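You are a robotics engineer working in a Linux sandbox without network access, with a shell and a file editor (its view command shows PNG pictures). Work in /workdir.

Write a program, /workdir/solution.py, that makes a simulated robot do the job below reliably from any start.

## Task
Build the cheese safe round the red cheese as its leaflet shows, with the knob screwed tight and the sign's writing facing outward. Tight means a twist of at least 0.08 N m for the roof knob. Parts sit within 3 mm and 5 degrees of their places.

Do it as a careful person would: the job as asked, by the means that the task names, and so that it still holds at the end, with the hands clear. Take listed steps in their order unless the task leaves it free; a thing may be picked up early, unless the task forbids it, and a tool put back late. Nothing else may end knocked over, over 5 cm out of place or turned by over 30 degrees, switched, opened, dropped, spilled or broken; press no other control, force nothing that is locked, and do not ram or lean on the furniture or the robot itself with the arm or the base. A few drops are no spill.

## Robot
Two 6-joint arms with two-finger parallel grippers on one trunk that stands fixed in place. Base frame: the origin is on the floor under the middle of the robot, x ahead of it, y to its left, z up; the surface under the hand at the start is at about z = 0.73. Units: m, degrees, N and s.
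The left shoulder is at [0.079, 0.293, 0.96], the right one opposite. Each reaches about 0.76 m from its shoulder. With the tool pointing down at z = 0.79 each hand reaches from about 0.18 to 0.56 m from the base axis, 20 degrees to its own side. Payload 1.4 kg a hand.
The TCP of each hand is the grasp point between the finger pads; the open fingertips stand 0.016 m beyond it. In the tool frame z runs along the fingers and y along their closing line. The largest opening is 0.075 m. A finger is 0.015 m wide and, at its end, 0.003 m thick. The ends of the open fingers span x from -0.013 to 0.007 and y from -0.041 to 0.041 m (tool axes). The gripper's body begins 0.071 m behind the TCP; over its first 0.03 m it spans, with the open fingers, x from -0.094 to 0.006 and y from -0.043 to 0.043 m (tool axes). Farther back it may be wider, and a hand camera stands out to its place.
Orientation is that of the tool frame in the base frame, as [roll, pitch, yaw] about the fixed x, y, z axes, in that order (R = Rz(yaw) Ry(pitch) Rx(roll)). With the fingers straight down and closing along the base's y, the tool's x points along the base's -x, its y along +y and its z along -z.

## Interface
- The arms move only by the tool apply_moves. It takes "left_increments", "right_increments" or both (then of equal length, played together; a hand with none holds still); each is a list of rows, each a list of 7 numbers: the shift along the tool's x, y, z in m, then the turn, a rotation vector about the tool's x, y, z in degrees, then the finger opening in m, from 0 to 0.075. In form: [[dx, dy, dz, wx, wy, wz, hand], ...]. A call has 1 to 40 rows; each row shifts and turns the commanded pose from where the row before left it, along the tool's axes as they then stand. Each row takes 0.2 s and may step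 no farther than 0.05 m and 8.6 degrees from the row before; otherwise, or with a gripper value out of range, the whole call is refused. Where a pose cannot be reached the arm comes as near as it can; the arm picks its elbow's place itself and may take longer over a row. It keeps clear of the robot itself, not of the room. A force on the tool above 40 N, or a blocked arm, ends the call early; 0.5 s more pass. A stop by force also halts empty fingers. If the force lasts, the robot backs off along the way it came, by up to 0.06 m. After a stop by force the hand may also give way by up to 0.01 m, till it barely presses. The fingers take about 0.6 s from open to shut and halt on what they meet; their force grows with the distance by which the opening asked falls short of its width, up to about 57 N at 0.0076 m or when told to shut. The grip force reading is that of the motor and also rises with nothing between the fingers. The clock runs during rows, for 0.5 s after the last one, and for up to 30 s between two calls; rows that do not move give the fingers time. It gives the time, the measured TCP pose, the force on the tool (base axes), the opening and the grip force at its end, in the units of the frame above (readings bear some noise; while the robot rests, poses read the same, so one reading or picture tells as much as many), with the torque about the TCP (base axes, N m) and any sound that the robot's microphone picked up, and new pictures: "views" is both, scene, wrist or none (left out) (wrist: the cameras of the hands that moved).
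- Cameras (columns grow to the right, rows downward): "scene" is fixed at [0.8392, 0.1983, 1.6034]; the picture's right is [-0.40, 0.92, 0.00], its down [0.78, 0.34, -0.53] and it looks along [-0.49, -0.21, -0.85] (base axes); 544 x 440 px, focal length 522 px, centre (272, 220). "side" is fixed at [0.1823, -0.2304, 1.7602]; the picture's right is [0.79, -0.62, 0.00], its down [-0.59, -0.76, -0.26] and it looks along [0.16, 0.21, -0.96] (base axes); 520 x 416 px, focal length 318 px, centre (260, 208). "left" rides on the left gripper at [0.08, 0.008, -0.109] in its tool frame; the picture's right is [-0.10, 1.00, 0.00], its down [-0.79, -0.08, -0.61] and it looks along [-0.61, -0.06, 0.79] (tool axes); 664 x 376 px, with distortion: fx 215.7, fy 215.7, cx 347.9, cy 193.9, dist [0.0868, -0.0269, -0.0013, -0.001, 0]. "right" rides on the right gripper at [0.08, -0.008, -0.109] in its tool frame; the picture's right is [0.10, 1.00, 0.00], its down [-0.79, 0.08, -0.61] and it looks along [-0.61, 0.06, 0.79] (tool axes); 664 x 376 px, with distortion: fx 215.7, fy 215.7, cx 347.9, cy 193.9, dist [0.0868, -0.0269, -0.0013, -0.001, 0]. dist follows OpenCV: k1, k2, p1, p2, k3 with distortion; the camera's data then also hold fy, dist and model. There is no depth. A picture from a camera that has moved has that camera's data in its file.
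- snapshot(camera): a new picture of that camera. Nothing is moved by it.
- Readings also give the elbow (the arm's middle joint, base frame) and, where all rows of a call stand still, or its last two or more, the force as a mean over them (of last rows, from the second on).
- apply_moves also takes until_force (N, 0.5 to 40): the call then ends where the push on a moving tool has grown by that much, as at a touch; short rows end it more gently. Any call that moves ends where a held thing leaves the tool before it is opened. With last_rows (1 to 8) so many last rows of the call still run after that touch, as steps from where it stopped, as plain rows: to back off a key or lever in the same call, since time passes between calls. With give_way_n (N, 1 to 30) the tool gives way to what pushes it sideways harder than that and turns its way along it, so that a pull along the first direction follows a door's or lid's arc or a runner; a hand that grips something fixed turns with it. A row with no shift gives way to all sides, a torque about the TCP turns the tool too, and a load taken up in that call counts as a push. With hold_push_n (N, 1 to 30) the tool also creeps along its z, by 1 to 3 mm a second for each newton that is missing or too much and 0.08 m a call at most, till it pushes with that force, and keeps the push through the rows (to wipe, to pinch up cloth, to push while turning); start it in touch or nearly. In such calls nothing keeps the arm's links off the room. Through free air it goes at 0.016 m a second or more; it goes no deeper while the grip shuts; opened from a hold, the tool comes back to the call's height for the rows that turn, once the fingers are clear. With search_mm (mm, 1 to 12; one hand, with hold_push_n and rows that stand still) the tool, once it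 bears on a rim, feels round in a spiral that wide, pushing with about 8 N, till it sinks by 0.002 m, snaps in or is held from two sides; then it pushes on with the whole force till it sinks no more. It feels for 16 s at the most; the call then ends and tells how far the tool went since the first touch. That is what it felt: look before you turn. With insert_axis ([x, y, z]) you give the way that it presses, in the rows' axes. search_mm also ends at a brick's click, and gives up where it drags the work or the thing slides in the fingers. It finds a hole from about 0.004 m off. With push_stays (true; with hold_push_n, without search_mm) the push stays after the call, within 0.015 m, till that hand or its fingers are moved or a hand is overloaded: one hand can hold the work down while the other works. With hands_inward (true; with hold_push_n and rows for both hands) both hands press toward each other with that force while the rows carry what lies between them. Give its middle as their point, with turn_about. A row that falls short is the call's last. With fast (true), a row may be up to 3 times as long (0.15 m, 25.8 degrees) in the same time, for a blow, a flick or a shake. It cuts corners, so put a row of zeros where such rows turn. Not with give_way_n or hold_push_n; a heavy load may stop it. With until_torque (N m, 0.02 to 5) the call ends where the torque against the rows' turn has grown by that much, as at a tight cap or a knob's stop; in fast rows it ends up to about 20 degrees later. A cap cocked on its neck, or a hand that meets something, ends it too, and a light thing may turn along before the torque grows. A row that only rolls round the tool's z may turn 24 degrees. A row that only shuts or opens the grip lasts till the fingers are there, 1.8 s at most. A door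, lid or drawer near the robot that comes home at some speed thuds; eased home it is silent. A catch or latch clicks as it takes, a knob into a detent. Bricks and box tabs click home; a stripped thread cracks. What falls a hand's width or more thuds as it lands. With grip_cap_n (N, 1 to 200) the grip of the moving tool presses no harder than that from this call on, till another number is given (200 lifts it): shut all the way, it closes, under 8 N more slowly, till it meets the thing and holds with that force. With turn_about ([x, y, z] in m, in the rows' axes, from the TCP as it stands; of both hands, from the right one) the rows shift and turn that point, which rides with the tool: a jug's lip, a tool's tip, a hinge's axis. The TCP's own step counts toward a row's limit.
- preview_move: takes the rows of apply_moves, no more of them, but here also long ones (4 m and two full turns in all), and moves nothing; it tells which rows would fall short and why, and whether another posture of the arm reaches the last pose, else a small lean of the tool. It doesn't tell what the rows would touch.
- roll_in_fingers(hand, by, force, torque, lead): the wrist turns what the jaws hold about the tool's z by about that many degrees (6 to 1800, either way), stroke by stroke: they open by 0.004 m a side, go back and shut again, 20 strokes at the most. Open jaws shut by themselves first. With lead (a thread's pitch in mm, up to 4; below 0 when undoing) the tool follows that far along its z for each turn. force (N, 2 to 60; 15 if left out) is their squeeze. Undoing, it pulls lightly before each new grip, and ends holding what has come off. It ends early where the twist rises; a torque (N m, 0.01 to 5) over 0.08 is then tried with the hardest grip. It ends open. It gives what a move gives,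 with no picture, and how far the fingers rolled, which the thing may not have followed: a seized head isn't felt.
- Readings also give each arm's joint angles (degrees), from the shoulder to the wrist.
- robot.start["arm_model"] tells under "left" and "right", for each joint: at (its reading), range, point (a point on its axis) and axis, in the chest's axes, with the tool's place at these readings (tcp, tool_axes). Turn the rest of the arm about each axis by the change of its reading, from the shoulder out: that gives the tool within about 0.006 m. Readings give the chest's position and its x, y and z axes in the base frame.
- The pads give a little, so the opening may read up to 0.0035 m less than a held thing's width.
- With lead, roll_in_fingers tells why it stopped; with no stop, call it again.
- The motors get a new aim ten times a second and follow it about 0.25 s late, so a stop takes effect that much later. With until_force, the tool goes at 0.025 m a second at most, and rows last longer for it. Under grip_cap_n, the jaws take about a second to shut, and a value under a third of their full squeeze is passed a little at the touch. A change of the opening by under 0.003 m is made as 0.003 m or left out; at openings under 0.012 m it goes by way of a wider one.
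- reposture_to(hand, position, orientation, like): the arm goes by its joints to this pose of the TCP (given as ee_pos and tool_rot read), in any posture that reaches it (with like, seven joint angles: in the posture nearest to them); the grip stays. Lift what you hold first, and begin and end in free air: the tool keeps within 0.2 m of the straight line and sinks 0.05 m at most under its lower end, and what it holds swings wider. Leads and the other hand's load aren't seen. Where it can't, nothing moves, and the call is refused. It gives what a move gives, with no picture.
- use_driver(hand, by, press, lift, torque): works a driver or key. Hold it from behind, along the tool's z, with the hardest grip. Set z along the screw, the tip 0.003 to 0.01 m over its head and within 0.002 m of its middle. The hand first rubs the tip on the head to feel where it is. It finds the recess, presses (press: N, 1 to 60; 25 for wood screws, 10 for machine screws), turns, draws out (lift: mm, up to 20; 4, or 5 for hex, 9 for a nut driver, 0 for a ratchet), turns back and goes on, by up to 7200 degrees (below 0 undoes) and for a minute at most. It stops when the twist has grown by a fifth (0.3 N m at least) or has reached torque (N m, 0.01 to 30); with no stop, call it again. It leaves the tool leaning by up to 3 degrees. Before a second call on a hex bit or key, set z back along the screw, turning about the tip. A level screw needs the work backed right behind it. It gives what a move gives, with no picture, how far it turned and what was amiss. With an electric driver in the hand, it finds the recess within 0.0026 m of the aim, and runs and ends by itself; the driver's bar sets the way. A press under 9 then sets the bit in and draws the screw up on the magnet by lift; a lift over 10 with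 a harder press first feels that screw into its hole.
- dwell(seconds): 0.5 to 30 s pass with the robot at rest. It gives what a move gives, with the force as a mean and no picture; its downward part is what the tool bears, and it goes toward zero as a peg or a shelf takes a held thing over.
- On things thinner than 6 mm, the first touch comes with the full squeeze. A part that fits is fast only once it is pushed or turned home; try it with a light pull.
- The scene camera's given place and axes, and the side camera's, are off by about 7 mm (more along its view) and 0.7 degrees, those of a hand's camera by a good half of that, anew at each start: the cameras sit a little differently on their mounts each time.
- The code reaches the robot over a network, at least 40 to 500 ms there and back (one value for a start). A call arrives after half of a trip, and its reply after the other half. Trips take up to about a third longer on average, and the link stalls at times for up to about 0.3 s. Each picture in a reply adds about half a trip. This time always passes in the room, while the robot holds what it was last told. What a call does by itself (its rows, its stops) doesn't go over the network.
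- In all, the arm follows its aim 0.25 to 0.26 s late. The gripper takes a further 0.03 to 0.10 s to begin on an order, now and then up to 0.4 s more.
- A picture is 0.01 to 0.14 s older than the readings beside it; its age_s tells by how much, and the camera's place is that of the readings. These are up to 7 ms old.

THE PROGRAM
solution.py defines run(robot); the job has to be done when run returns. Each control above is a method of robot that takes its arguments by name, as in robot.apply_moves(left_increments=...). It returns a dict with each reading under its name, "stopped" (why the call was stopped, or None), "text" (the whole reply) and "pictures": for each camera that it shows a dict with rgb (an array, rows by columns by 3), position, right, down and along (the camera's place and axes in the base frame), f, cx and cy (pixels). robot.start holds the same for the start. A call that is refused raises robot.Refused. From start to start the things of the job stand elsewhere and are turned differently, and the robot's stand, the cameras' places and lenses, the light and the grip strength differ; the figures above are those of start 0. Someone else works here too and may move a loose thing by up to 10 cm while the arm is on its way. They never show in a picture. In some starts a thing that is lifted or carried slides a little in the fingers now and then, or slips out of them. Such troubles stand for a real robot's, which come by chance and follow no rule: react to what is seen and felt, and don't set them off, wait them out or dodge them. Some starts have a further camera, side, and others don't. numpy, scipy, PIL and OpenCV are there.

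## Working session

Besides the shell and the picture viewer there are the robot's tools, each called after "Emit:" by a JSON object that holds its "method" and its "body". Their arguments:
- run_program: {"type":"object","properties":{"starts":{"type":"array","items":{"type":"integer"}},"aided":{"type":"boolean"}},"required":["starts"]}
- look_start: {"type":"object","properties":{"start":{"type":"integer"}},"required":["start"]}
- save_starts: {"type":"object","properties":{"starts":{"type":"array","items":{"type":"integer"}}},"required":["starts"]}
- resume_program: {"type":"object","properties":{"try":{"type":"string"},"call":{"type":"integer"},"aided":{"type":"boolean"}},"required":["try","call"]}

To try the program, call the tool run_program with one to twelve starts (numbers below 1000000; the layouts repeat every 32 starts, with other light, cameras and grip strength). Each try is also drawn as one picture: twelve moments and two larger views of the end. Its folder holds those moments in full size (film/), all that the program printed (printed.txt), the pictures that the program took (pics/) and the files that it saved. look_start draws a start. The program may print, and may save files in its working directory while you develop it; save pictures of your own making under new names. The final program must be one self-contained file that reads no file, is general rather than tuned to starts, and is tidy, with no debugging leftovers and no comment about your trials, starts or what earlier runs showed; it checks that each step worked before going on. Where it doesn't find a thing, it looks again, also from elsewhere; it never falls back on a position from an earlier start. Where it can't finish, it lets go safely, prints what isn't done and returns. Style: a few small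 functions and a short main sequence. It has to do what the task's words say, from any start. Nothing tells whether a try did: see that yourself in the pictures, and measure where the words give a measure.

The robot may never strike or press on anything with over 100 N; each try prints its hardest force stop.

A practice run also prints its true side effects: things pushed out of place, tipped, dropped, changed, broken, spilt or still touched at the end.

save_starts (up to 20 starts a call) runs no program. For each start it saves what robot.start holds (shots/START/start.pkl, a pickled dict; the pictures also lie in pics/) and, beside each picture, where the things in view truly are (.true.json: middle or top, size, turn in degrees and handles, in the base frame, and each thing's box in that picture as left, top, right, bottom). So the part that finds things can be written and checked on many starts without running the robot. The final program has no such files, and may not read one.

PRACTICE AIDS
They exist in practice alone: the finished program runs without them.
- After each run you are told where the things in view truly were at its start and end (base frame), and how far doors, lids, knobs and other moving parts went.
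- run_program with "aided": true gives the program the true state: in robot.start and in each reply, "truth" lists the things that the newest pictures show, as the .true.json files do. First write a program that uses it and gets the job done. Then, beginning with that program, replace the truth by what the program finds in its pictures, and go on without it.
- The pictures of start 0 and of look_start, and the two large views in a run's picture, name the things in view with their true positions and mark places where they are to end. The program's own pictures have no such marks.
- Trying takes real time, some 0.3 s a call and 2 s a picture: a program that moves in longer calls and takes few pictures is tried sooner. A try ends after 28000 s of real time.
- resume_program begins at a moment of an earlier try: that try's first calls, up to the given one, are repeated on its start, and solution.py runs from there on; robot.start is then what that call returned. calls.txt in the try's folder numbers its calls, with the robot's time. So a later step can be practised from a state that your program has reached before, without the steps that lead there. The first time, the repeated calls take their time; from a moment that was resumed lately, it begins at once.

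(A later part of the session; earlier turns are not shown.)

```bash
cd /workdir && cat src/d_arm.py src/f_hands.py
```

```text
# ---------------------------------------------------------------- arms

class Arm:
    """One arm with a running estimate of its errors: where the board lies from its foot (6), the offsets
    of its joints (6), their play (6), their sag under gravity (6) and the camera's seat on the hand (6)."""

    BOARD, OFFSET, PLAY, SAG, SEAT = [slice(k, k + 6) for k in range(0, 30, 6)]
    STIFFNESS = np.array([80, 80, 80, 10, 10, 10]) * 1000
    BORNE = np.triu(np.tile([0, 12.7, 9.8, 4.4, 3.9, 7.4], (6, 1)))
    PLAY_SIZE = np.radians([.12, .08, .08, .12, .12, .2])
    BALLS, RADII = np.array([[90, 0, -121], [-40, 0, -180], [-32, 0, -48]]), np.array([32, 48, 76])
    TRUNK = np.array([[143, 822, 26], [128, 900, 100]])  # front, middle height and half height of its beam and chest

    def __init__(self, robot, side):
        self.robot, self.side, self.held = robot, side, None
        self.sign = 1 if side == 'left' else -1
        model, used = robot.start['arm_model'][side], [0, 1, 3, 4, 5, 6]
        chest = np.array(robot.start['chest position']) * 1000
        self.zero, self.limits = np.radians(model['at'])[used], np.radians(model['range'])[used]
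        self.limits[2, 0] = np.radians(23)
        self.axes, self.pivots = unit(np.array(model['axis'])[used]), np.array(model['point'])[used] * 1000 + chest
        spins = np.cross(np.eye(3), self.axes[:, None])
        self.screws = np.pad(np.concatenate([spins, -spins @ self.pivots[..., None]], 2), ((0, 0), (0, 1), (0, 0)))
        self.home = pose(Rotation.from_matrix(np.transpose(model['tool_axes'])).as_matrix(),
                         np.array(model['tcp']) * 1000 + chest)
        along = unit(np.array([-.6091, -.0597 * self.sign, .7909]))
        down = unit(np.cross(along, [-.0985 * self.sign, .995, 0]))
        self.mount = pose(np.c_[np.cross(down, along), down, along], [80.1, 8 * self.sign, -109.2])
        self.board = self.site = at(500, -30, 730)
        self.errors = np.zeros(30)
        self.errors[self.SAG] = np.radians([0, .06, .1, .4, .2, 0])
        offsets, sags = np.radians([[1, 1.5, 1.5, 2.5, 2, 3.5], [.001, .03, .05, .2, .15, .001]])
        self.doubt = np.diag(np.r_[spread([60, 80, 6], [1, 1, 5]), offsets, self.PLAY_SIZE, sags,
                                   spread([2.5, 2.5, 5], .25)] ** 2)
        self.q = self.zero
        self.take(robot.start)
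        self.command, self.in_step, self.opening = self.reading, True, 75

    def take(self, reply):
        """Takes in a reply's readings; the play is forgotten as the joints move."""
        self.reply, side = reply, self.side
        self.reading = pose(Rotation.from_euler('xyz', reply[side + '_tool_rot'], degrees=True).as_matrix(),
                            np.array(reply[side + '_ee_pos']) * 1000)
        self.width = reply[side + '_grip_width'] * 1000
        q = self.settle(self.chain, self.reading, np.radians(reply[side + '_joint angles'])[[0, 1, 3, 4, 5, 6]])
        kept = np.ones(30)
        kept[self.PLAY] = .9 * np.exp(-abs(q - self.q) / .2)
        self.errors, self.doubt, self.q = self.errors * kept, self.doubt * np.outer(kept, kept), q
        self.doubt[self.PLAY, self.PLAY] += np.diag((1 - kept[self.PLAY] ** 2) * self.PLAY_SIZE ** 2)
        if self.held:
            self.held.pose = self.tool() @ self.held.grip

    def chain(self, q):
        """The tool's pose at these joint angles, its Jacobian and the joints' places."""
        angles = (q - self.zero)[:, None, None]
        turns = np.eye(4) + np.sin(angles) * self.screws + (1 - np.cos(angles)) * self.screws @ self.screws
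        links = np.array(list(accumulate(turns, np.matmul)))
        axes, pivots = (links[:, :3, :3] @ np.stack([self.axes, self.pivots], -1)).transpose(2, 0, 1)
        T, pivots = links[-1] @ self.home, pivots + links[:, :3, 3]
        return T, np.hstack([cross(axes, T[:3, 3] - pivots), axes]).T, pivots

    def true_chain(self, q, errors=None):
        """As chain, with the errors put in and in the board frame."""
        e = self.errors if errors is None else errors
        T, J, p = self.chain(q)
        middles = np.array([p[0], (p[1] + p[2]) / 2, (p[2] + p[3]) / 2, p[3], p[4], p[5] + 40 * T[:3, 2]])
        levers = (self.BORNE[..., None] * (middles - p[:, None])).sum(1)
        torque = (cross(levers, DOWN / 1000) * J[3:].T).sum(1)
        T, J, p = self.chain(q + e[self.OFFSET] + e[self.PLAY] + e[self.SAG] * torque)
        back = inv(self.board @ twist(e[self.BOARD]))
        return back @ T, (back[:3, :3] @ J.reshape(2, 3, 6)).reshape(6, 6), apply(back, p)

    def settle(self, chain, goal, q):
        """Joint angles near q at which chain gives the goal."""
        scale = spread(1, 300 * 57.3)
        for _ in range(30):
            T, J, _ = chain(q)
            miss, J = gap(T, goal) * scale, J * scale[:, None]
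            if abs(miss).max() < .01:
                return q
            step = np.linalg.solve(J.T @ J + 4 * np.eye(6), J.T @ miss)
            q = q + step * min(1, .4 / abs(step).max())
        raise Failed('the %s arm cannot reach' % self.side)

    def margin(self, q):
        """The least of the joints' margins (degrees) and of the room (mm) between the hand and the trunk."""
        (x, _, z), (front, middle, half) = apply(self.chain(q)[0], self.BALLS).T, self.TRUNK.T[..., None]
        room = np.hypot(np.maximum(x - front, 0), np.maximum(abs(z - middle) - half, 0)) - self.RADII
        return min(np.degrees(np.minimum(q - self.limits[:, 0], self.limits[:, 1] - q).min()), room.min())

    def joints_for(self, goal, margin=0):
        """Joint angles that truly put the tool at the goal, with this margin to spare."""
        to = (self.board @ goal)[:2, 3] - self.pivots[0, :2]
        bearing = -self.sign * np.arctan2(to[1], to[0])
        q = self.settle(self.true_chain, goal, np.r_[bearing, np.radians([35, 80, 45, 90, 0])])
        if self.margin(q) <= margin:
            raise Failed('the %s arm is at its limits' % self.side)
        return q

    def ease(self, goal):
        """The margin at the goal, both as the joints read and as they truly stand; below 0 if out of reach."""
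        try:
            read = self.joints_for(goal)
            return min(self.margin(read), self.margin(self.settle(self.chain, self.site @ goal, read)))
        except Failed:
            return -1

    def within_reach(self, goal, margin=2):
        """The goal, leaned, turned and drawn toward the shoulder as far as needed to reach it, or None."""
        out = unit((goal[:3, 3] - self.shoulder()) * [1, 1, 0])
        way = gap(goal, aim(goal[:3, 3] - 90 * out, np.degrees(np.arctan2(out[1], out[0])), 60))
        eased = (nudged(goal, way * k / 16) for k in range(17))
        return next((T for T in eased if self.ease(T) > margin), None)

    def board_place(self):
        """Where the board lies in the robot's frame, as this arm tells it."""
        probe = aim((490, 200 * self.sign, 780), -25 * self.sign)
        q = self.settle(self.chain, probe, np.radians([25, 35, 80, 45, 90, 0]))
        return self.chain(q)[0][:3, 3] - self.true_chain(q)[0][:3, 3]

    def shoulder(self):
        return self.true_chain(self.q)[2][1]

    def tool(self):
        return self.true_chain(self.q)[0]

    def camera(self, errors=None):
        e = self.errors if errors is None else errors
        return self.true_chain(self.q, e)[0] @ self.mount @ twist(e[self.SEAT])

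    def aimed(self):
        """Where the command would truly put the tool."""
        q = self.settle(self.chain, self.command, self.q)
        return self.true_chain(q - self.bend(q))[0]

    def bend(self, q, force=(0, 0, 0), point=(0, 0, 0)):
        """How far the soft joints must be commanded beyond q to bear the load and to push so at that point."""
        T, J, _ = self.true_chain(q)
        wrench = np.r_[force, np.cross(point - T[:3, 3], force)]
        if self.held:
            lifting = [0, 0, self.held.weight]
            wrench = wrench + np.r_[lifting, np.cross(T[:3, :3] @ self.held.grip[:3, 3], lifting)]
        return J.T @ wrench / self.STIFFNESS

    def shape(self):
        return hand_shape(round(self.width, 1)), self.tool()

    def expect(self, place):
        """How a twist of place(errors) depends on the errors, and that twist's covariance."""
        back = inv(place(self.errors))
        J = slope(lambda e: untwist(back @ place(e)), self.errors, [1e-5] * 30)
        return J, J @ self.doubt @ J.T

    def learn(self, place, seen, information):
        """Kalman step: place(errors) was seen to be this pose."""
        errors, noise = self.errors, inv(information + np.diag(spread(300, 90) ** -2)) + np.diag(spread(.1, .03) ** 2)
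        for _ in range(3):
            J = slope(lambda e: untwist(inv(seen) @ place(e)), errors, [1e-5] * 30)
            gain = self.doubt @ J.T @ inv(J @ self.doubt @ J.T + noise)
            errors = self.errors + gain @ (J @ (errors - self.errors) - untwist(inv(seen) @ place(errors)))
        doubt = self.doubt - gain @ J @ self.doubt
        self.errors, self.doubt = errors, (doubt + doubt.T) / 2
        if self.held:
            self.held.pose = self.tool() @ self.held.grip

    def picture(self):
        self.play([self.command], views='wrist')
        return View(self.reply['pictures'][self.side], self.camera())

    def seat_camera(self, view):
        """Finds from the fingers' outline how the camera sits on the hand."""
        def seat(errors):
            return self.mount @ twist(errors[self.SEAT])
        view.camera = self.camera()
        fit = Fit([view], [self.shape()], [], view.camera, self.expect(seat)[1] + np.diag(spread(.5, .05) ** 2), 3)
        if fit.match > .35:
            self.learn(seat, seat(self.errors) @ inv(twist(fit.twist)), fit.information / 4)
        view.camera = self.camera()

    def play(self, commands, **options):
        """Runs through commanded poses, 0.2 s each."""
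        commands = [T for start, end in zip([self.command] + commands, commands) for T in line(start, end, 45, 8.3)]
        for first in range(0, len(commands), 40):
            rows, command = [], self.command
            for T in commands[first:first + 40]:
                step = untwist(inv(command) @ T)
                shift, turn = step[:3].round(1), np.degrees(step[3:]).round(2)
                rows.append([*(shift / 1000).tolist(), *turn.tolist(), float(self.opening) / 1000])
                command = command @ twist(np.r_[shift, np.radians(turn)])
            try:
                reply = self.robot.apply_moves(**{self.side + '_increments': rows}, **options)
            except self.robot.Refused as refusal:
                raise Failed(refusal) from refusal
            self.command = command
            self.take(reply)
            stop = self.reply['stopped'] or 'out of reach' in self.reply['text'] and 'the %s arm fell short' % self.side
            if stop:
                self.command, self.in_step = self.reading, False
            if self.held and self.width < self.held.width / 2:
                raise Failed('the %s slipped from the fingers' % self.held.name)
            if stop:
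                raise Stopped(stop)

    def ways(self, start, goal):
        """Lists of poses from start to goal: direct, then ever higher, then with the fingers drawn back first."""
        def climb(T, back, height):
            T = T @ at(z=-back)
            rises = np.arange(height - T[2, 3], 10, -30)[::-1]
            return [T] * (back > 0) + [self.within_reach(raised(T, rise)) for rise in rises]
        yield [goal]
        for back, height in product((0, 14, 8), range(100, 310, 30)):
            up, down = climb(start, back, height), climb(goal, back, height)
            if up or down:
                way = up + up[-1:] + down[-1:] + down[::-1]
                yield [T for T in way if T is not None and self.ease(T) > 0] + [goal]

    def route(self, goals, pace):
        """Commanded poses from goal to goal, evenly in the joints, about pace mm apart."""
        commands, q = [], self.settle(self.chain, self.command, self.q)
        for goal in goals:
            end = self.joints_for(goal)
            end = end + self.bend(end)
            way = gap(self.chain(q)[0], self.chain(end)[0])
            turn = np.degrees(max(norm(way[3:]), abs(end - q).max()))
            count = int(max(norm(way[:3]) / pace, turn / min(6, pace / 2))) + 1
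            commands += [self.chain(q + (end - q) * k / count)[0] for k in range(1, count + 1)]
            q = end
        return commands

    def move(self, *goals, pace=25, **options):
        self.play(self.route(goals, pace), **options)

    def slide(self, goal, pace=8, **options):
        """Moves in a straight line."""
        start = self.aimed()
        way = gap(start, goal)
        count = int(norm(way[:3]) / 15) + 1
        self.move(*[nudged(start, way * k / count) for k in range(1, count + 1)], pace=pace, **options)

    def fingers(self, opening, **options):
        self.opening = opening
        self.play([self.command] * 3, **options)

    def shake_out(self, command):
        """Commands that swing ever less round this one, which frees the joints from their friction."""
        q = self.settle(self.chain, command, self.q)
        return [self.chain(q + np.radians([.6, .9, .6, -.7, .8, .8]) * (-.8) ** k)[0] for k in range(8)] + [command]

    def at_rest(self):
        """The command under which the arm would stay as it is without pressing on anything."""
        return self.chain(self.q + self.bend(self.q))[0]

    def relax(self):
        self.play(line(self.command, self.at_rest(), 8))

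    def steady(self):
        """Comes to rest in free air, which also tells where the robot's command lies, as is needed after a stop."""
        self.play(self.shake_out(self.command))
        miss = gap(self.command, self.at_rest())
        self.command = nudged(self.command, miss * (.2 if self.in_step and norm(miss[:3]) < 8 else 1))
        self.in_step = True

    def correct(self, goal):
        """Takes out, in free air, what is left between the tool and the goal."""
        aim_at = nudged(self.aimed(), gap(self.tool(), goal))
        self.play(self.shake_out(self.route([aim_at], 25)[-1]))

    def pressing(self, goal, force=(0, 0, 0), point=(0, 0, 0)):
        """The command under which the tool stays at the goal while it pushes with this force at that point."""
        q = self.joints_for(goal, -2)
        return self.chain(np.clip(q + self.bend(q, force, point), *(self.limits + np.radians([1, -1])).T))[0]


def line(start, end, pace, turn=None):
    """Poses from start (left out) to end, at most pace mm and turn degrees apart."""
    way = gap(start, end)
    count = int(max(norm(way[:3]) / pace, np.degrees(norm(way[3:])) / (turn or pace / 2.5))) + 1
    return [nudged(start, way * k / count) for k in range(1, count + 1)]


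# ---------------------------------------------------------------- handling

SPIRAL = np.array([(np.cos(2.4 * k) * k ** .5, np.sin(2.4 * k) * k ** .5) for k in range(15)]) * 1.1
DEEP = 10
VIEWPOINTS = [(-190, -260), (-190, 130), (-190, -60), (-60, 190), (-60, -330), (-170, 300), (-40, -100), (-170, -400)]
ROUND = range(0, 360, 30)


def stand_by(bench, arm, *busy):
    """Puts the arm aside of the other hand and of these poses of it, where its camera sees the safe."""
    x, y = bench.base.pose[:2, 3]
    aside = max(225, *[arm.sign * (T[1, 3] - y) + 215 for T in (bench.other(arm).tool(), *busy)])
    goal = arm.within_reach(aim((x - 40, y + arm.sign * aside, 160), -30 * arm.sign, 35), 8)
    if goal is None or norm(gap(arm.tool(), goal)[:3]) > 35:
        bench.travel(arm, goal)
    if arm.opening:
        arm.fingers(0)


def look_down(bench, arm, x, y):
    """A picture from above this place, or from as near as the arm comes."""
    goal = arm.within_reach(aim((x, y, 210), 0, 5), 8)
    if goal is not None:
        if norm(gap(bench.other(arm).tool(), goal)[:2]) < 220:
            stand_by(bench, bench.other(arm), goal)
        arm.opening = 75
        bench.travel(arm, goal)
    return bench.look(arm)


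def views(bench, near):
    """Pictures from where the hands are, first from the one nearer to this pose, then from elsewhere."""
    yield from map(bench.look, sorted(bench.arms, key=lambda arm: norm(gap(arm.camera(), near)[:3])))
    for x, y in VIEWPOINTS:
        yield look_down(bench, bench.left if y > 0 else bench.right, x, y)


def locate(bench, part):
    """Finds a part where it was last seen, taken from or taken to, or anywhere else.

    If it was seen from afar, or may have tipped over, a second picture from above has to bear this out.
    """
    last, hints = part.pose, [T for T in (part.pose, part.source, part.goal) if T is not None]
    if last is not None:
        x, y, _ = apply(last, part.middle)
        hints += [part.resting(pose(last[:3, :3]), x, y, z) for z in bench.supports(part, x, y)]
    part.landmark = False
    for view in views(bench, hints[0] if hints else at(y=-100)):
        found = bench.search([view], part, hints)
        if found is not None and (len(part.rests) > 1 or norm(gap(view.camera, found)[:3]) > 370):
            part.pose, (x, y, _) = found, apply(found, part.middle)
            above = look_down(bench, bench.nearest(part)[0], x, y)
            found = bench.search([above, view], part, [found, *bench.guesses(part, x, y)])
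        part.pose = last if found is None else found
        if found is not None:
            return
    raise Failed('the %s is not found' % part.name)


def find_safe(bench):
    """Finds the safe again, wherever it may have been pushed."""
    shifts = sorted(((x, y) for x in range(-110, 111, 22) for y in range(-110, 111, 22)), key=norm)
    for part in bench.safe:
        part.landmark = False
    for view in views(bench, bench.base.pose):
        if any(bench.refit([view], bench.safe, flat(6, 4), .5, some, 200) for some in (shifts[:25], shifts[25:97])):
            break
    else:
        raise Failed('the base is not found')
    for part in bench.safe:
        part.landmark = True
    log('base', show(gap(at(), bench.base.pose)), truth('base'))


def best_grip(bench, arms, part, grips, seats, opening, rise, margin=2):
    """The arm (rather the first), the tool pose in the part's frame and the seat that are easiest and most clear."""
    known = {}

    def merit(arm, T, rise):
        key = arm.side, rise, (T.round(2) + 0).tobytes()
        if key not in known:
            ease = min(arm.ease(T), arm.ease(raised(T, rise)))
            room = bench.room(arm, T, opening, [part]) if ease > margin else -1
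            lean = 180 - tilt(T)
            known[key] = min(ease, 16, 4 * ease - 18) + 2 * min(room, 10) - .1 * lean if room > 1.5 else -99
        return known[key]

    def misses(arm, T):
        return sum(arm is other and norm(gap(tried, T) / spread(60, 20)) < 1 for other, tried in part.tried)
    best, least = None, -99
    for arm in arms:
        for grip in grips:
            here, penalty = merit(arm, part.pose @ grip, 40), 4 * misses(arm, part.pose @ grip)
            for seat in seats if here - penalty > least else ():
                there, turn = merit(arm, seat @ grip, rise), np.degrees(norm(gap(part.pose, seat)[3:]))
                both = min(here, there) + .01 * (here + there) - 1e-3 * turn - penalty
                if both > least and there > -99:
                    best, least = (arm, grip, seat), both
        least += 8 * (best is not None)
    log('grip', part.name, *(best[0].side, best[1][:3, 3].round(), 'lean %.0f' % (180 - tilt(best[1])), 'head %.0f %.0f' % tuple(np.degrees(np.arctan2(-(T @ best[1])[0, 1], (T @ best[1])[1, 1])) for T in (part.pose, best[2])), 'merit %.0f' % (least - 8 * (len(arms) - list(arms).index(best[0])))) if best else ())
    if best is None:
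        raise Awkward('no way to hold the ' + part.name)
    return best


def close_in(bench, arm, goal):
    """Brings the tool to the goal in free air, and checks it in a picture."""
    arm.slide(goal)
    arm.steady()
    bench.look(arm)
    if norm(gap(arm.tool(), goal)[:3]) > 1.2:
        arm.correct(goal)


def pick(bench, arm, part, grip, width):
    """Grips the part, which is that wide, with the tool at this pose in its frame, and lifts it."""
    arm.opening = min(width + 20, 75)
    for _ in range(3):
        hover = raised(part.pose @ grip, 40)
        bench.travel(arm, hover)
        if not bench.sees(bench.look(arm), part):
            part.landmark = False
            raise Failed('the %s is not where it was' % part.name)
        log('hover', part.name, show(gap(hover, raised(part.pose @ grip, 40))), off(part))
        if norm(gap(hover, part.pose @ grip)[:2]) < 5:
            break
    close_in(bench, arm, part.pose @ grip)
    arm.fingers(0, grip_cap_n=part.squeeze)
    log('gripped', part.name, arm.width)
    if not max(width - 4, 1) < arm.width < width + 4:
        part.landmark = False
        raise Failed('the fingers missed the ' + part.name)
    bench.look(arm)
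    arm.held, part.landmark, part.source, part.width = part, False, part.pose, arm.width
    part.grip = inv(arm.tool()) @ part.pose
    arm.slide(raised(arm.aimed(), 35), pace=6)
    bench.follow([bench.look(arm)], arm, turned=False)


def holding(arm, place, force=0):
    """The command that keeps the held part at this pose while it presses down with that force."""
    return arm.pressing(place @ inv(arm.held.grip), force * DOWN, place[:3, 3])


def sink(arm, mouth, above, below):
    """Lowers the held part from above this pose, step by step, till it stops. Gives how far under the pose that is."""
    aimed, height, step = raised(mouth, above), np.inf, 10
    top = holding(arm, aimed)
    way, drift = line(arm.command, top, 8) + arm.shake_out(top), np.zeros(2)
    while step > .1:
        start, aimed = aimed, at(*-drift, -step) @ aimed
        arm.play(way + [holding(arm, T) for T in line(start, aimed, 2.6 + step / 5)])
        miss, level = gap(mouth, arm.held.pose), aimed[2, 3] - mouth[2, 3]
        before, height = height, miss[2]
        log('   step', show(miss), 'level %.0f' % level)
        if abs(before - height) < .4 * step and height - level > (6 if height < 2.5 else 11):
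            break
        way, drift = [], .7 * miss[:2].clip(-3, 3) * (height > 1.5)
        step = min(5 + max(-height - 4, 0) / 2, level + below)
    log('sink', show(miss), 'level %.0f' % level, off(arm.held))
    return -height


def press(arm, place, stir=0):
    """Presses the held part toward this pose, stirring it by that much. Gives how far above the pose it stays."""
    low = raised(place, -3)
    end = holding(arm, low, 3)
    circle = [holding(arm, at(stir * np.cos(a), stir * np.sin(a)) @ low, 3) for a in np.arange(0, 7, 1.2) if stir]
    arm.play(line(arm.command, end, 4) + circle + [end])
    log('press', show(gap(place, arm.held.pose)))
    return arm.held.pose[2, 3] - place[2, 3]


def feel_rim(arm, mouth):
    """Sets the held part down beside its hole, which tells how far it reaches down from the fingers."""
    sunk = sink(arm, mouth @ at(*arm.held.beside), 22, 26)
    arm.held.pose = raised(arm.held.pose, sunk)
    arm.held.grip = inv(arm.tool()) @ arm.held.pose
    log('rim %.1f' % sunk)


def try_seat(arm, home, depth):
    """Lowers the held part toward its home, with a stir unless loose posts guide it. Gives how far above it stays."""
    short = depth - sink(arm, raised(home, depth), 15, depth + 16)
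    if depth < POST_LENGTH:
        short += press(arm, raised(home, short), 3)
        if 0 < short < depth - 4:
            short = press(arm, home)
    log('tried %.1f' % short, off(arm.held))
    return short


def set_down(arm, home):
    """Sets the held part down on a level place till it lands close to its home. Tells whether it did."""
    lead = np.zeros(2)
    for _ in range(5):
        sink(arm, at(*lead) @ home, 15, 7)
        miss = gap(home, arm.held.pose)[:2]
        log('tried %.1f' % norm(miss))
        if norm(miss) < .6 * arm.held.slack:
            return True
        lead -= miss / 3
    return False


def try_round(bench, arm, host, seat, depth, offsets):
    """Looks, feels for the rim and tries these offsets from the seat. Tells whether the held part went home."""
    arm.play(line(arm.command, holding(arm, raised(host.pose @ seat, depth + 22)), 8))
    arm.steady()
    pictures, seen = bench.watch(arm)
    bench.follow(pictures, arm)
    if not seen and host is bench.base:
        raise Failed('the base is not where it was')
    if not depth:
        return set_down(arm, host.pose @ seat)
    if depth >= DEEP and host is bench.base:
        feel_rim(arm, raised(host.pose @ seat, depth))
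    for x, y in offsets:
        short = try_seat(arm, host.pose @ at(x, y) @ seat, depth)
        if depth < DEEP and short > 3:
            bench.follow([bench.look(arm)], arm)
            short = gap(host.pose @ seat, arm.held.pose)[2]
            log('tried %.1f' % short, 'seen')
        if short < min(3, depth - 3):
            return True
        if short < depth - 6:
            break
    return False


def insert(bench, arm, host, seat, depth):
    """Puts the held part down into its seat, which is given in the host's frame and that deep."""
    bench.travel(arm, raised(host.pose @ seat, depth + 23) @ inv(arm.held.grip))
    for offsets in np.split(SPIRAL, 3) * 2:
        with suppress(Stopped):
            if try_round(bench, arm, host, seat, depth, offsets):
                arm.play(line(arm.command, holding(arm, arm.held.pose, 1), 10))
                return
    raise Failed('the %s does not go in' % arm.held.name)


def lift(arm, *heights):
    """Raises the hand by the first of these heights that it reaches, or else as well as it can."""
    rises = [raised(arm.tool(), height) for height in heights]
    goal = next((T for T in rises if arm.ease(T) > 1), arm.within_reach(rises[-1]))
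    if goal is not None:
        arm.slide(goal)


def let_go(arm):
    """Opens the fingers, at first only a little so as not to flick the part, and lifts the hand off."""
    arm.held = None
    for opening in arm.width + np.array([4, 21]):
        arm.fingers(min(opening, 75))
    lift(arm, 45, 35)


def check_seated(bench, arm, part, seat, depth):
    """Makes sure by pictures that the part is at its seat; it then counts as a piece of the safe."""
    pictures, _ = bench.watch(arm)
    doubt = spread(.6, .4) if depth >= DEEP else spread([1.5, 1.5, 3 if depth else .5], 1.5)
    part.pose = bench.base.pose @ seat
    fit = bench.refit(pictures, [part], doubt, .3 if depth >= DEEP else .4)
    log('settled', part.name, fit and fit.match, show(gap(bench.base.pose @ seat, part.pose)), off(part))
    rise = apply(part.pose - bench.base.pose @ seat, part.corners)[:, 2]
    part.landmark = fit is not None and abs(rise).max() < 3 and norm(fit.twist[3:]) < np.radians(4.5)
    if not part.landmark or norm(fit.twist[:2]) > part.slack:
        raise Failed('the %s is not seated' % part.name)
    bench.safe.append(part)


def install(bench, part, arms, grips, width, seats, depth=0, host=None, margin=2):
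    """Takes the part to the easiest of the seats, which are that deep and given in the frame of the base or host."""
    host = host or bench.base
    if not part.landmark:
        locate(bench, part)
    homes = [host.pose @ seat for seat in seats]
    arm, grip, home = best_grip(bench, arms, part, grips, homes, min(width + 20, 75), depth + 23, margin)
    seat, part.goal = inv(host.pose) @ home, home
    part.tried.append((arm, part.pose @ grip))
    stand_by(bench, bench.other(arm), part.pose @ grip, home @ grip)
    pick(bench, arm, part, grip, width)
    insert(bench, arm, host, seat, depth)
    let_go(arm)
    if host is bench.base:
        check_seated(bench, arm, part, seat, depth)
    else:
        locate(bench, part)


def put_back(bench, arm):
    arm.fingers(0)
    with suppress(Stopped):
        lift(arm, 20)
    arm.steady()
    insert(bench, arm, bench.board, arm.held.source, arm.held.sunk)


def free_hands(bench):
    """After a mishap: puts back what a hand still holds, and lifts the hands off."""
    for arm in bench.arms:
        with suppress(Failed):
            arm.relax()
            if arm.held:
                put_back(bench, arm)
        for _ in range(3):
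            with suppress(Failed):
                arm.relax()
                let_go(arm)
                arm.steady()
                break
```

```bash
cd /workdir && cat x5.py; echo ----; cat o.py; echo ----; cat src/dev.py; echo ----; cat src/h_main.py; echo; cat sm.sh
```

```text
OPT = dict(resume='/workdir/runs/048_start1078/ck_drawing_the_base_near.pkl', last='cheese')
def scan(bench):
    arm, base = bench.left, bench.base
    stand_by(bench, bench.right); arm.opening = 0; way = unit(drag(bench))
    for heading, lean in ((-45, 5), (0, 5), (-90, 5), (0, 20)):
        hook = base.pose @ aim((-PITCH, PITCH, BASE_TOP - 6), heading, lean) @ at(z=-16)
        log('scan', heading, lean, arm.ease(hook))
        bench.travel(arm, raised(hook, 22)); close_in(bench, arm, raised(hook, 18))
        for x in (-4, -2, 0, 2, 4):
            for y in (-4, -2, 0, 2, 4):
                place = at(x, y) @ hook
                above = arm.pressing(raised(place, 12))
                arm.play(line(arm.command, above, 8) + arm.shake_out(above) + line(above, arm.pressing(place, DOWN, apply(place, TIP)), 4))
                a = gap(hook, arm.tool())[:3]
                arm.play(line(arm.command, arm.pressing(place, 2 * DOWN + way, apply(place, TIP)), 4))
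                log('point', x, y, a, gap(hook, arm.tool())[:3])
        arm.relax(); lift(arm, 30); bench.look(arm); bench.refit([bench.look(arm)], bench.safe, flat(2, 1)); log('base', show(gap(at(), bench.base.pose)))
OPT['steps'] = [('scan', scan)]
----

OPT = dict()
----

# ======== development harness ========
import time as _time, pickle as _pickle, os as _os
np.set_printoptions(precision=2, suppress=True, linewidth=200)
_LOG = open('dev.log', 'w'); _N = [0]; _T0 = _time.time(); _CALL = [0]; TRUTH = {}
def log(*a):
    print('[%d]' % _CALL[0], *a, file=_LOG); _LOG.flush()
def show(x): return np.r_[x[:3], np.degrees(x[3:])]
_fit_init = Fit.__init__
def _weights(view, shapes, others):
    E = Edges(view, shapes, others, 3)
    return E.pixels.astype(np.float32), nearest_edges(*E.scan(4), np.zeros(len(E.points)), 1)[1].astype(np.float32)
def _fit(self, views, tracked, others, frame, doubt, *a, **k):
    _fit_init(self, views, tracked, others, frame, doubt, *a, **k)
    import sys
    view = views[0]
    who = sys._getframe(1).f_code.co_name
    fr = sys._getframe(1)
    if who == '<listcomp>': fr = sys._getframe(2); who = fr.f_code.co_name
    p = fr.f_locals.get('part') or (fr.f_locals.get('parts') or [None])[0]; who += ':' + p.name if p is not None else ''
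    if who.startswith('follow'): _FOL.append('%.2f/%d' % (self.match, self.count))
    if who.startswith(('follow', 'search')) or len(fr.f_locals.get('shifts', ())) > 1: return
    log('   fit', getattr(view, 'n', -1), who, 'm %.2f n %d' % (self.match, self.count), show(self.twist))
    if hasattr(view, 'n') and DRAW:
        try:
            view.marks.append((who, *_weights(view, [(s, self.move @ T) for s, T in tracked], others)))
            _pickle.dump(view.marks, open('m%03d.pkl' % view.n, 'wb'))
        except Exception as e: pass
Fit.__init__ = _fit
_FOL = []
DRAW = True; _TR = []
_picture = Arm.picture; _B = []
Arm.force = property(lambda a: np.array(a.reply[a.side + '_contact_force']))
def _pic(arm):
    self = _B[-1]; view = _picture(arm); _N[0] += 1; view.n = _N[0]; view.marks = []
    if DRAW:
        cv2.imwrite('p%03d.png' % view.n, view.rgb[..., ::-1].astype(np.uint8))
        _pickle.dump(dict(lens=dict(f=view.f, dist=view.lens, cx=view.centre[0] + .4, cy=view.centre[1] + .4), side=arm.side, camera=view.camera, parts=[(p.name, p.pose, p.landmark, p.grip) for p in self.parts], hands=[(a.width, a.tool()) for a in self.arms], errors=arm.errors, doubt=arm.doubt, q=arm.q), open('s%03d.pkl' % view.n, 'wb'))
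    log('picture', view.n, arm.side); _TR.append((view.n, [(t['name'], np.array(t['centre']) * 1000 - TRUTH.get('o', 0), t.get('yaw'), t.get('tilt')) for t in TRUTH.get('now', []) if 'centre' in t]))
    return view
Arm.picture = _pic
class _Robot:
    def __init__(s, r): s._r = r; s.start = r.start; s.Refused = r.Refused; s.note(r.start)
    def note(s, r):
        if 'truth' in r:
            TRUTH['now'] = r['truth']
            for t in r['truth']:
                if t['name'] in ('roof knob', 'cheese dish', 'waxed cheese truckle'): TRUTH[t['name']] = t
            for t in r['truth']:
                if 'board' in t['name'] and 'o' not in TRUTH: TRUTH['o'] = np.array(t['centre']) * [1000, 1000, 0] + [45, -12, 730]
    def __getattr__(s, name):
        f = getattr(s._r, name)
        def g(**k):
            r = f(**k); _CALL[0] += 1; s.note(r)
            if name != 'snapshot' and 'text' in r:
                extra = [l for l in r['text'].split('\n') if not l.startswith(('time_s', 'left_', 'right_', 'chest', 'left joints allow', 'right joints allow', 'pictures', 'truth'))]
                if extra or r.get('stopped'): log('   !!', name, r.get('stopped'), [e for e in extra if e != r.get('stopped')])
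            return r
        return g
def truth(name):
    return [(np.round(np.array(t['centre']) * 1000 - TRUTH.get('o', 0)).tolist(), t['yaw'], t['tilt']) for t in TRUTH.get('now', []) + [TRUTH[k] for k in ('roof knob', 'cheese dish', 'waxed cheese truckle') if k in TRUTH] if {'cheese': 'truckle', 'roof': 'safe roof'}.get(name, name) in t['name']]
_play = Arm.play
def _p(self, commands, **o):
    try: _play(self, commands, **o)
    except Stopped: log('   !! stopped at', self.tool()[:3, 3], 'F', self.force); raise
    log(self.side, len(commands), 'rows', o or '', 'tool', self.tool()[:3, 3], 'lag', (self.reading - self.command)[:3, 3], 'F', self.force, 'w %.1f' % self.width, 't', self.reply['time_s'])
    _REC.append((self.side, self.q, self.settle(self.chain, self.command, self.q), self.force, self.reply[self.side + '_moment'], _CALL[0], self.errors, self.width, self.reply[self.side + '_grip_force']))
_REC = []
Arm.play = _p
_follow = Bench.follow
def _fol(self, views, arm, **k):
    part = arm.held; before = part.pose; _FOL.clear(); _follow(self, views, arm, **k); m = max(float(f[:4]) for f in _FOL)
    log('   follow', views[0].n, part.name, 'm %.2f' % m, show(gap(before, part.pose)), off(part), *_FOL)
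    for view in views: mark(self, view, part)
    return m
Bench.follow = _fol
def mark(self, view, part):
    if not DRAW: return
    try:
        view.marks.append((part.name, *_weights(view, [(part.solids, part.pose)], self.all_but(part)))); _pickle.dump(view.marks, open('m%03d.pkl' % view.n, 'wb'))
    except Exception: pass
def off(part):
    c = np.vstack([s.corners for s in part.solids]); c = apply(part.pose, (c.min(0) + c.max(0)) / 2)
    t = truth(part.name)
    if not t: return ''
    t = min(t, key=lambda t: norm(t[0] - c))
    return 'true-believed %s yaw %s tilt %s' % ((t[0] - c).round(1), t[1], t[2])
def told(part, T):
    was, part.pose = part.pose, T; r = (T[:3, 3], tilt(T), off(part)); part.pose = was
    return r
def _run(robot):
    import sys, types
    m = types.ModuleType('<run_path>'); m.__dict__.update(globals()); sys.modules['<run_path>'] = m
    first, last = OPT.get('first'), OPT.get('last')
    if OPT.get('resume'):
        bench, o, _CALL[0] = _pickle.load(open(OPT['resume'], 'rb')); TRUTH['o'] = o; TRUTH['fixed'] = True
        bench.robot = robot
        for a in bench.arms: a.robot = robot; a.in_step = getattr(a, 'in_step', True)
        for p, f in zip(bench.parts, Bench(_Start(OPT['resume'])).parts): p.__dict__.update({k: v for k, v in f.__dict__.items() if k not in ('pose', 'landmark', 'grip', 'width', 'source') or k not in p.__dict__})
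    elif OPT.get('fresh'):
        bench = Bench(_Start(0))
        for a in bench.arms: a.robot = robot; a.take(robot.start); a.command, a.in_step = a.reading, False
    else: bench = Bench(robot)
    _B.append(bench)
    for name, step, *details in OPT.get('steps') or STEPS:
        if first and name != first: continue
        first = None
        log('=====', name, 'call', _CALL[0], 'real %.0f' % (_time.time() - _T0))
        bench.robot = bench.left.robot = bench.right.robot = None
        _pickle.dump((bench, TRUTH.get('o'), _CALL[0]), open('ck_%s.pkl' % name.replace(' ', '_'), 'wb'))
        bench.robot = bench.left.robot = bench.right.robot = robot
        if name == last: break
        if not attempt(bench, step, *details): log('Failed', name); break
    if not last: log('===== clear'); clear_hands(bench)
def run(robot):
    try: _run(_Robot(robot))
    except Exception:
        import traceback; log(traceback.format_exc()); print(traceback.format_exc()[-600:])
    _pickle.dump(_REC, open('rec.pkl', 'wb')); _pickle.dump(_TR, open('truth.pkl', 'wb'))
    log('===== end real %.0f s cpu %.0f' % (_time.time() - _T0, _time.process_time()))

class _Start:
    def __init__(s, _): s.start = _pickle.load(open('/workdir/shots/0/start.pkl', 'rb'))
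----


STEPS = [('looking round', survey), ('dish', fit_dish), ('making room', make_room),
         ('drawing the base near', draw_base), ('cheese', fit_cheese),
         *[('post %d' % (k + 1), fit_post, k) for k in range(4)],
         *[('screen %d' % (k + 1), fit_screen, k) for k in range(4)],
         ('roof', fit_roof), ('knob', fit_knob), ('screwing', screw_knob), ('sign', fit_sign),
         ('writing outward', read_sign)]


def attempt(bench, step, *details):
    """Does a step; after a mishap it frees the hands, looks for the safe and tries again. Tells whether it worked."""
    for tries in range(8):
        try:
            if tries and step is not survey:
                find_safe(bench)
            step(bench, *details)
            return True
        except Failed as trouble:
            print('Trouble: %s.' % trouble)
            log('trouble', trouble)
            free_hands(bench)
    return False


def run(robot):
    bench = Bench(robot)
    for k, (name, step, *details) in enumerate(STEPS):
        if not attempt(bench, step, *details):
            print('Not done: %s.' % ', '.join(name for name, *_ in STEPS[k:]))
            break
    clear_hands(bench)

#!/bin/bash
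# sm.sh run : one line per step
d=$(ls -d /workdir/runs/$1 /workdir/runs/$1* 2>/dev/null | head -1)
python3 - $d <<'P'
import sys,re
out='';hops=0
def r(s): return re.sub(r' +',' ',re.sub(r'(\.\d)\d+',r'\1',s)).replace('true-believed','tb').replace('[ ','[')
for l in open(sys.argv[1]+'/dev.log'):
    m=re.match(r'\[(\d+)\] (.*)',l)
    if not m: continue
    c,t=m[1],m[2].strip()
    if t.startswith('hop '): hops+=1; continue
    if hops and t.startswith(('pressed','settled','trouble','=====')): out+=' h%d'%hops; hops=0
    if t.startswith('rim '): out+=' R'+t[4:]; continue
    if t.startswith('tried '): out+=' '+'%.0f'%float(t.split()[1]); continue
    if t.startswith('twist '): out+=' %.0f'%(100*float(t.split()[1])); continue
    if t.startswith('====='): out+='\n%s@%s'%(t[6:].split(' call')[0],c)
    elif t.startswith('pressed'): out+=' p%s'%r(t).split('[')[1].split()[2]
    elif t.startswith('settled'):
        v=r(t); g=v.split('[')[1].split(']')[0].split(); out+=' s%s(%s)'%(v.split()[2],' '.join(g[:3]))+(' tb'+v.split('tb ')[1].split(' yaw')[0]+'t'+v.split()[-1] if 'tb ' in v else '')
    elif t.startswith('trouble'): out+=' !!@%s %s;'%(c,t[8:60])
    elif t.startswith('stroke stop'): out+=' STOP'+r(t)[11:45]
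    elif t.startswith('stroke knob'): out+=' k'+r(t).split('[')[1].split(']')[0].split()[2]
    elif t.startswith('stroke'): out+=' '+r(t).split('[')[2].split(']')[0].split()[-1].replace('0.','.')
    elif t.startswith('travel') and 'spare 0.0' not in t: out+=' T'+t.split()[3]
    elif t.startswith('follow') and abs(float(r(t).split('[')[1].split()[2]))>2.5: out+=' F%s:%s'%(t.split()[1],r(t).split('[')[1].split()[2])
print(out[1:])
P
```

```bash
cd /workdir && cat src/a_geom.py src/b_kit.py; grep -n "def pull" -A32 src_v13/g_steps.py
```

```text
"""Builds the cheese safe: dish, cheese, posts, screens, roof, knob and sign, in the leaflet's order.

Lengths are in mm. The board frame has its origin on the table under the middle of the base's ring,
x away from the robot and z up. The hand cameras are located by fitting the edges of a model of the
kit to their pictures, and every fit also refines a model of that arm's errors.
"""
from contextlib import suppress
from functools import lru_cache
from itertools import accumulate, product

import cv2
import numpy as np
from numpy.linalg import inv, norm
from scipy.ndimage import gaussian_filter1d
from scipy.spatial.transform import Rotation


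class Failed(Exception):
    """A step could not be done."""


class Stopped(Failed):
    """The robot ended a move early."""


class Awkward(Failed):
    """No grip takes a part from where it lies to where it is wanted."""


# ---------------------------------------------------------------- poses

DOWN = np.array([0, 0, -1.])


def pose(turn=np.eye(3), place=(0, 0, 0)):
    T = np.eye(4)
    T[:3, :3], T[:3, 3] = turn, place
    return T


def twist(x):
    return pose(cv2.Rodrigues(np.array(x[3:], float))[0], x[:3])


def untwist(T):
    return np.r_[T[:3, 3], Rotation.from_matrix(T[:3, :3]).as_rotvec()]


def at(x=0, y=0, z=0, yaw=0):
    return twist([x, y, z, 0, 0, np.radians(yaw)])


def aim(place, heading=0, lean=0):
    """Tool pose with the fingers leaning from straight down toward the heading."""
    return at(*place, heading) @ tipped(180 - lean)


def gap(A, B):
    """Shift and turn, in the common axes, that take pose A to pose B."""
    return np.r_[B[:3, 3] - A[:3, 3], Rotation.from_matrix(B[:3, :3] @ A[:3, :3].T).as_rotvec()]


def nudged(T, step):
    return pose(twist(step)[:3, :3] @ T[:3, :3], T[:3, 3] + step[:3])


def raised(T, height):
    return at(z=height) @ T


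def tipped(angle):
    return twist([0, 0, 0, 0, np.radians(angle), 0])


def tilt(T):
    return np.degrees(np.arccos(np.clip(T[2, 2], -1, 1)))


def heading_of(tool):
    return np.degrees(np.arctan2(-tool[0, 1], tool[1, 1]))


def apply(T, points):
    return np.asarray(points) @ T[:3, :3].T + T[:3, 3]


def cross(a, b):
    return a[..., [1, 2, 0]] * b[..., [2, 0, 1]] - a[..., [2, 0, 1]] * b[..., [1, 2, 0]]


def unit(v):
    return v / np.maximum(norm(v, axis=-1, keepdims=True), 1e-12)


def slope(f, x, steps):
    """Jacobian of f at x by forward differences."""
    here = f(x)
    return np.stack([(f(x + d) - here) / d.sum() for d in np.diag(steps)], -1)


def spread(shift, turn):
    """Six standard deviations from those of the shift (mm) and the turn (degrees)."""
    return np.r_[np.ones(3) * shift, np.ones(3) * np.radians(turn)]


def flat(shift, turn):
    """As spread, for a thing that can only slide and turn on the table."""
    return spread([shift, shift, .01], [.01, .01, turn])


# ---------------------------------------------------------------- shapes

class Solid:
    """Convex solid between two polygons. edges: 'all', the 'outline', the 'top' ones or 'none' show in pictures."""

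    def __init__(self, low, high, colour, edges='all'):
        low, high = np.array(low, float), np.array(high, float)
        n = len(low)
        k = np.arange(n)
        after = (k + 1) % n
        self.corners, self.colour = np.vstack([low, high]), np.array(colour, float)
        self.middle = self.corners.mean(0)
        self.radius = norm(self.corners - self.middle, axis=1).max()
        normals = np.vstack([np.cross(high[after] - low, high - low[after]),
                             np.cross(low, low[after]).sum(0), np.cross(high, high[after]).sum(0)])
        faces = np.vstack([(low + high + low[after] + high[after]) / 4, low.mean(0), high.mean(0)])
        self.normals = unit(normals * np.sign(((faces - self.middle) * normals).sum(1))[:, None])
        self.offsets = (self.normals * faces).sum(1)
        table = np.r_[np.c_[k + n, after + n, k, 0 * k + n + 1], np.c_[k, after, k, 0 * k + n],
                      np.c_[after, after + n, k, after]]
        self.edges, self.creased = table[:{'top': n, 'none': 0}.get(edges)], edges != 'outline'
        rims = self.corners[table[::1 + n // 8, :2]]
        self.outline = np.vstack([np.linspace(a, b, int(norm(b - a) / 6) + 2) for a, b in rims])


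def box(x0, x1, y0, y1, z0, z1, colour, edges='all'):
    outline = [(x0, y0), (x1, y0), (x1, y1), (x0, y1)]
    return Solid([(*p, z0) for p in outline], [(*p, z1) for p in outline], colour, edges)


def block(x, y, half_x, half_y, z0, z1, colour, edges='all'):
    return box(x - half_x, x + half_x, y - half_y, y + half_y, z0, z1, colour, edges)


def drum(r0, r1, z0, z1, colour, x=0, y=0, edges='all'):
    n = 32 if r0 > 8 else 16
    a = np.arange(n) * 2 * np.pi / n
    ring = np.c_[np.cos(a), np.sin(a), 0 * a] * (1 + (np.pi / n) ** 2 / 3)
    return Solid(ring * r0 + [x, y, z0], ring * r1 + [x, y, z1], colour, edges)


def cast(scene, eye, rays):
    """First hits of rays on a list of (solids, pose): distance, index in the list, normal, colour."""
    count = len(rays)
    depth, which = np.full(count, np.inf), np.full(count, -1)
    normal, colour = np.zeros((count, 3)), np.tile(UNKNOWN, (count, 1))
    for index, (solids, T) in enumerate(scene):
        start, ways = apply(inv(T), eye), rays @ T[:3, :3]
        for solid in solids:
            to = solid.middle - start
            along = ways @ to
            i = np.flatnonzero((to @ to - along ** 2 < solid.radius ** 2) & (along - solid.radius < depth))
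            if not len(i):
                continue
            rate = ways[i] @ solid.normals.T + 1e-12
            cut = (solid.offsets - solid.normals @ start) / rate
            entries = np.where(rate < 0, cut, -np.inf)
            entry = entries.max(1)
            hit = (entry > 30) & (entry < np.minimum(depth[i], np.where(rate > 0, cut, np.inf).min(1)))
            i = i[hit]
            depth[i], which[i], colour[i] = entry[hit], index, solid.colour
            normal[i] = solid.normals[entries[hit].argmax(1)] @ T[:3, :3].T
    return depth, which, normal, colour * (.72 + .28 * np.clip(normal[:, 2:], -.5, 1)) ** 1.3


def clearance(ours, theirs, least=25):
    """Distance between two lists of (solids, pose), if it is under least; below 0 where they cut each other."""
    for scene, other in ((ours, theirs), (theirs, ours)):
        points = np.vstack([apply(T, solid.outline) for solids, T in other for solid in solids])
        low, high = points.min(0), points.max(0)
        for solids, T in scene:
            for solid in solids:
                middle, reach = apply(T, solid.middle), solid.radius + max(least, 0)
                if norm(middle - np.clip(middle, low, high)) < reach:
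                    near = points[((points - middle) ** 2).sum(1) < reach ** 2] - T[:3, 3]
                    least = (near @ (T[:3, :3] @ solid.normals.T) - solid.offsets).max(1).min(initial=least)
    return least

# ---------------------------------------------------------------- the kit

GREEN, WALNUT, PINE, LIME = (92, 130, 92), (128, 85, 65), (200, 150, 90), (215, 210, 195)
CHINA, WAX, SLATE, STEEL = (215, 213, 208), (150, 50, 44), (60, 60, 64), (170, 170, 170)
TABLE, HOLE, MESH, UNKNOWN = (200, 168, 120), (30, 20, 15), (120, 105, 85), (170., 155., 135.)
GROOVE = (100, 72, 38)

BOARD_TOP, BASE_TOP, POST_LENGTH, TENON, PITCH = 10, 34, 95, 15, 62
POST_TOP = BASE_TOP + POST_LENGTH
CORNERS = [(1, -1), (1, 1), (-1, -1), (-1, 1)]
POST_RACK = [(133, 180), (307, -90), (249, 0), (191, -90)]  # y and turn of each post in its rack on the board

BENCH = [box(-240, 500, -550, 700, -20, 0, TABLE, 'none'), box(-207.4, 116.8, -317.2, 341.7, 0, 10, GREEN),
         block(70.1, 220, 18, 105, 10, 27.8, PINE), block(-101, 252, 86, 65, 10, 30, PINE),
         block(-175, 117, 10, 32, 10, 22, PINE)]
BASE = [box(-101, 80, -80, 80, 10, 34, WALNUT), drum(43.5, 43.5, 34, 39, WALNUT),
        block(-89, 0, 3.2, 27, 33, 34.05, HOLE, 'top'),
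        *[block(PITCH * a, PITCH * b, 7.5, 7.5, 33, 34.05, HOLE, 'top') for a, b in CORNERS]]
DISH = [drum(36.5, 38, 0, 20, CHINA), drum(33.8, 33.8, 19, 20.05, (125, 123, 120), edges='top')]
CHEESE = [drum(28, 28, 6, 35, WAX, edges='outline'), drum(23, 28, 0, 6, WAX, edges='none'),
          drum(28, 23, 35, 41, WAX, edges='top')]
POST = [box(-12, 6, -12, 6, 0, 95, PINE), box(6, 12, -12, -4.2, 0, 95, PINE), box(-12, -4.2, 6, 12, 0, 95, PINE),
        box(4.2, 12, 4.2, 12, 0, 95, PINE), drum(4, 4, 95, 101.5, PINE, -1, -1), block(0, 0, 7, 7, -15, 0, PINE),
        box(6, 11.7, -4.2, 4.2, 0, 94, GROOVE, 'none'), box(-4.2, 4.2, 6, 11.7, 0, 94, GROOVE, 'none')]
SCREEN = [block(0, 0, 3.5, 55, 80.5, 94, LIME), block(0, 0, 3.5, 55, 0, 13.5, LIME),
          block(0, -48.2, 3.5, 6.8, 13.5, 80.5, LIME), block(0, 48.2, 3.5, 6.8, 13.5, 80.5, LIME),
          block(0, 0, .4, 42, 13, 81, MESH, 'none')]
ROOF = [block(0, 0, 80, 80, 0, 12, WALNUT), drum(2.5, 2.5, 12, 25, STEEL),
        *[drum(4.8, 4.8, 11, 12.05, HOLE, 63 * a, 63 * b, 'top') for a, b in CORNERS]]
KNOB = [drum(9, 9.5, 0, 17, PINE), drum(16, 16, 17, 26, PINE), drum(16, 12, 26, 30, PINE)]
SIGN = [block(0, 0, 2.5, 26, 0, 46, SLATE)]

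# Sections of a finger in the tool frame: z, back x, front x, inner y, outer y.
FINGER = [(16, -4.2, 5.2, 0, 2.6), (9, -12.1, 5.6, 0, 4), (-9.4, -27.6, 5.1, .5, 7.3),
          (-51.9, -65.4, 6, 3.3, 23.9), (-63, -70, 7.5, 1.8, 23.7)]
PALM = [box(-94, 8, -50, 50, -101, -60, SLATE, 'none'), drum(32, 32, -230, -101, SLATE, -44, 0, 'none'),
        box(77, 100, -19, 19, -131, -108, SLATE, 'none'), box(-20, 80, -12, 12, -128, -116, SLATE, 'none')]


@lru_cache(None)
def hand_shape(opening):
    solids = list(PALM)
    for side in (-1, 1):
        cuts = [[(x, side * (opening / 2 + y), z) for x, y in zip((x0, x1, x1, x0), (y0, y0, y1, y1))]
                for z, x0, x1, y0, y1 in FINGER]
        solids += [Solid(a, b, SLATE) for a, b in zip(cuts, cuts[1:])]
    return solids


class Part:
    """A thing on the bench. While held, pose follows the hand by grip; a landmark helps to locate the cameras.

    weight and squeeze are in N. rests are the ways in which it can lie, and wobble is how far (degrees) off them.
    source is the pose from which it was last taken, sunk how deep it stood in a holder there, goal where it was
    to go, slack how far it may sit off its seat, and beside the shift from the seat that puts it on the rim.
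    tried lists the arms and tool poses that were set to take it.
    """

    def __init__(self, name, solids, place=None, weight=0, squeeze=200, rests=(at(),), wobble=2, sunk=0, slack=3.5,
                 beside=(-7, 0)):
        self.name, self.solids, self.pose, self.weight, self.squeeze = name, solids, place, weight, squeeze
        self.rests, self.wobble, self.sunk, self.slack, self.beside = rests, wobble, sunk, slack, beside
        self.landmark, self.source, self.goal, self.grip, self.width = place is not None, place, None, None, None
        self.tried = []
        self.corners = np.vstack([solid.corners for solid in solids])
        self.middle = (self.corners.min(0) + self.corners.max(0)) / 2

    def resting(self, turn, x, y, z):
        """Its pose, turned like this, with its middle over x, y and its lowest point at z."""
        return at(*[x, y] - apply(turn, self.middle)[:2], z - apply(turn, self.corners)[:, 2].min()) @ turn
63:def pull(arm, hook, shift):
64-    """Sinks the fingertip into a socket, pulls and lets go. Gives how far the socket came along."""
65-    way, tip = unit(shift), [0, 0, 14]
66-    for push in (1, 2, 3, 4):
67-        arm.play(line(arm.command, arm.pressing(hook, push * DOWN + (push - 1) * way, apply(hook, tip)), 4))
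68-        log('hooked', push, gap(hook, arm.tool())[:3])
69-        if gap(hook, arm.tool())[2] < 2:
70-            break
71-    else:
72-        raise Failed('the fingertip does not go into the socket')
73-    force = 8 * way + max(push, 1.5) * DOWN
74-    pulls = [arm.pressing(T, force, apply(T, tip)) for T in [hook] + line(hook, at(*shift) @ hook, 5)]
75-    arm.play(line(arm.command, pulls[0], 4) + pulls[1:])
76-    moved = at(*(apply(arm.tool(), tip) - apply(hook, tip) - 3 * way)[:2])
77-    log('moved', moved[:2, 3])
78-    arm.play(line(arm.command, arm.pressing(moved @ hook), 8))
79-    arm.slide(raised(arm.aimed(), 30))
80-    return moved
81-
82-
83-def draw_base(bench):
84-    """Draws the base toward the left arm by a fingertip in a socket."""
85-    arm, base, shift = bench.left, bench.base, drag(bench)
86-    log('drag', shift)
87-    if norm(shift) < 15:
88-        return
89-    stand_by(bench, bench.right)
90-    arm.opening = 0
91-    hooks = [aim((-PITCH, PITCH, BASE_TOP - 6), heading, lean) @ at(1, 0, -16)
92-             for lean, heading in product(range(5, 40, 5), (-45, -20))]
93-    hook = base.pose @ best_grip(bench, [arm], base, hooks, [at(*shift) @ base.pose], 0, 25)[1]
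94-    bench.travel(arm, raised(hook, 22))
95-    close_in(bench, arm, raised(hook, 18))
```

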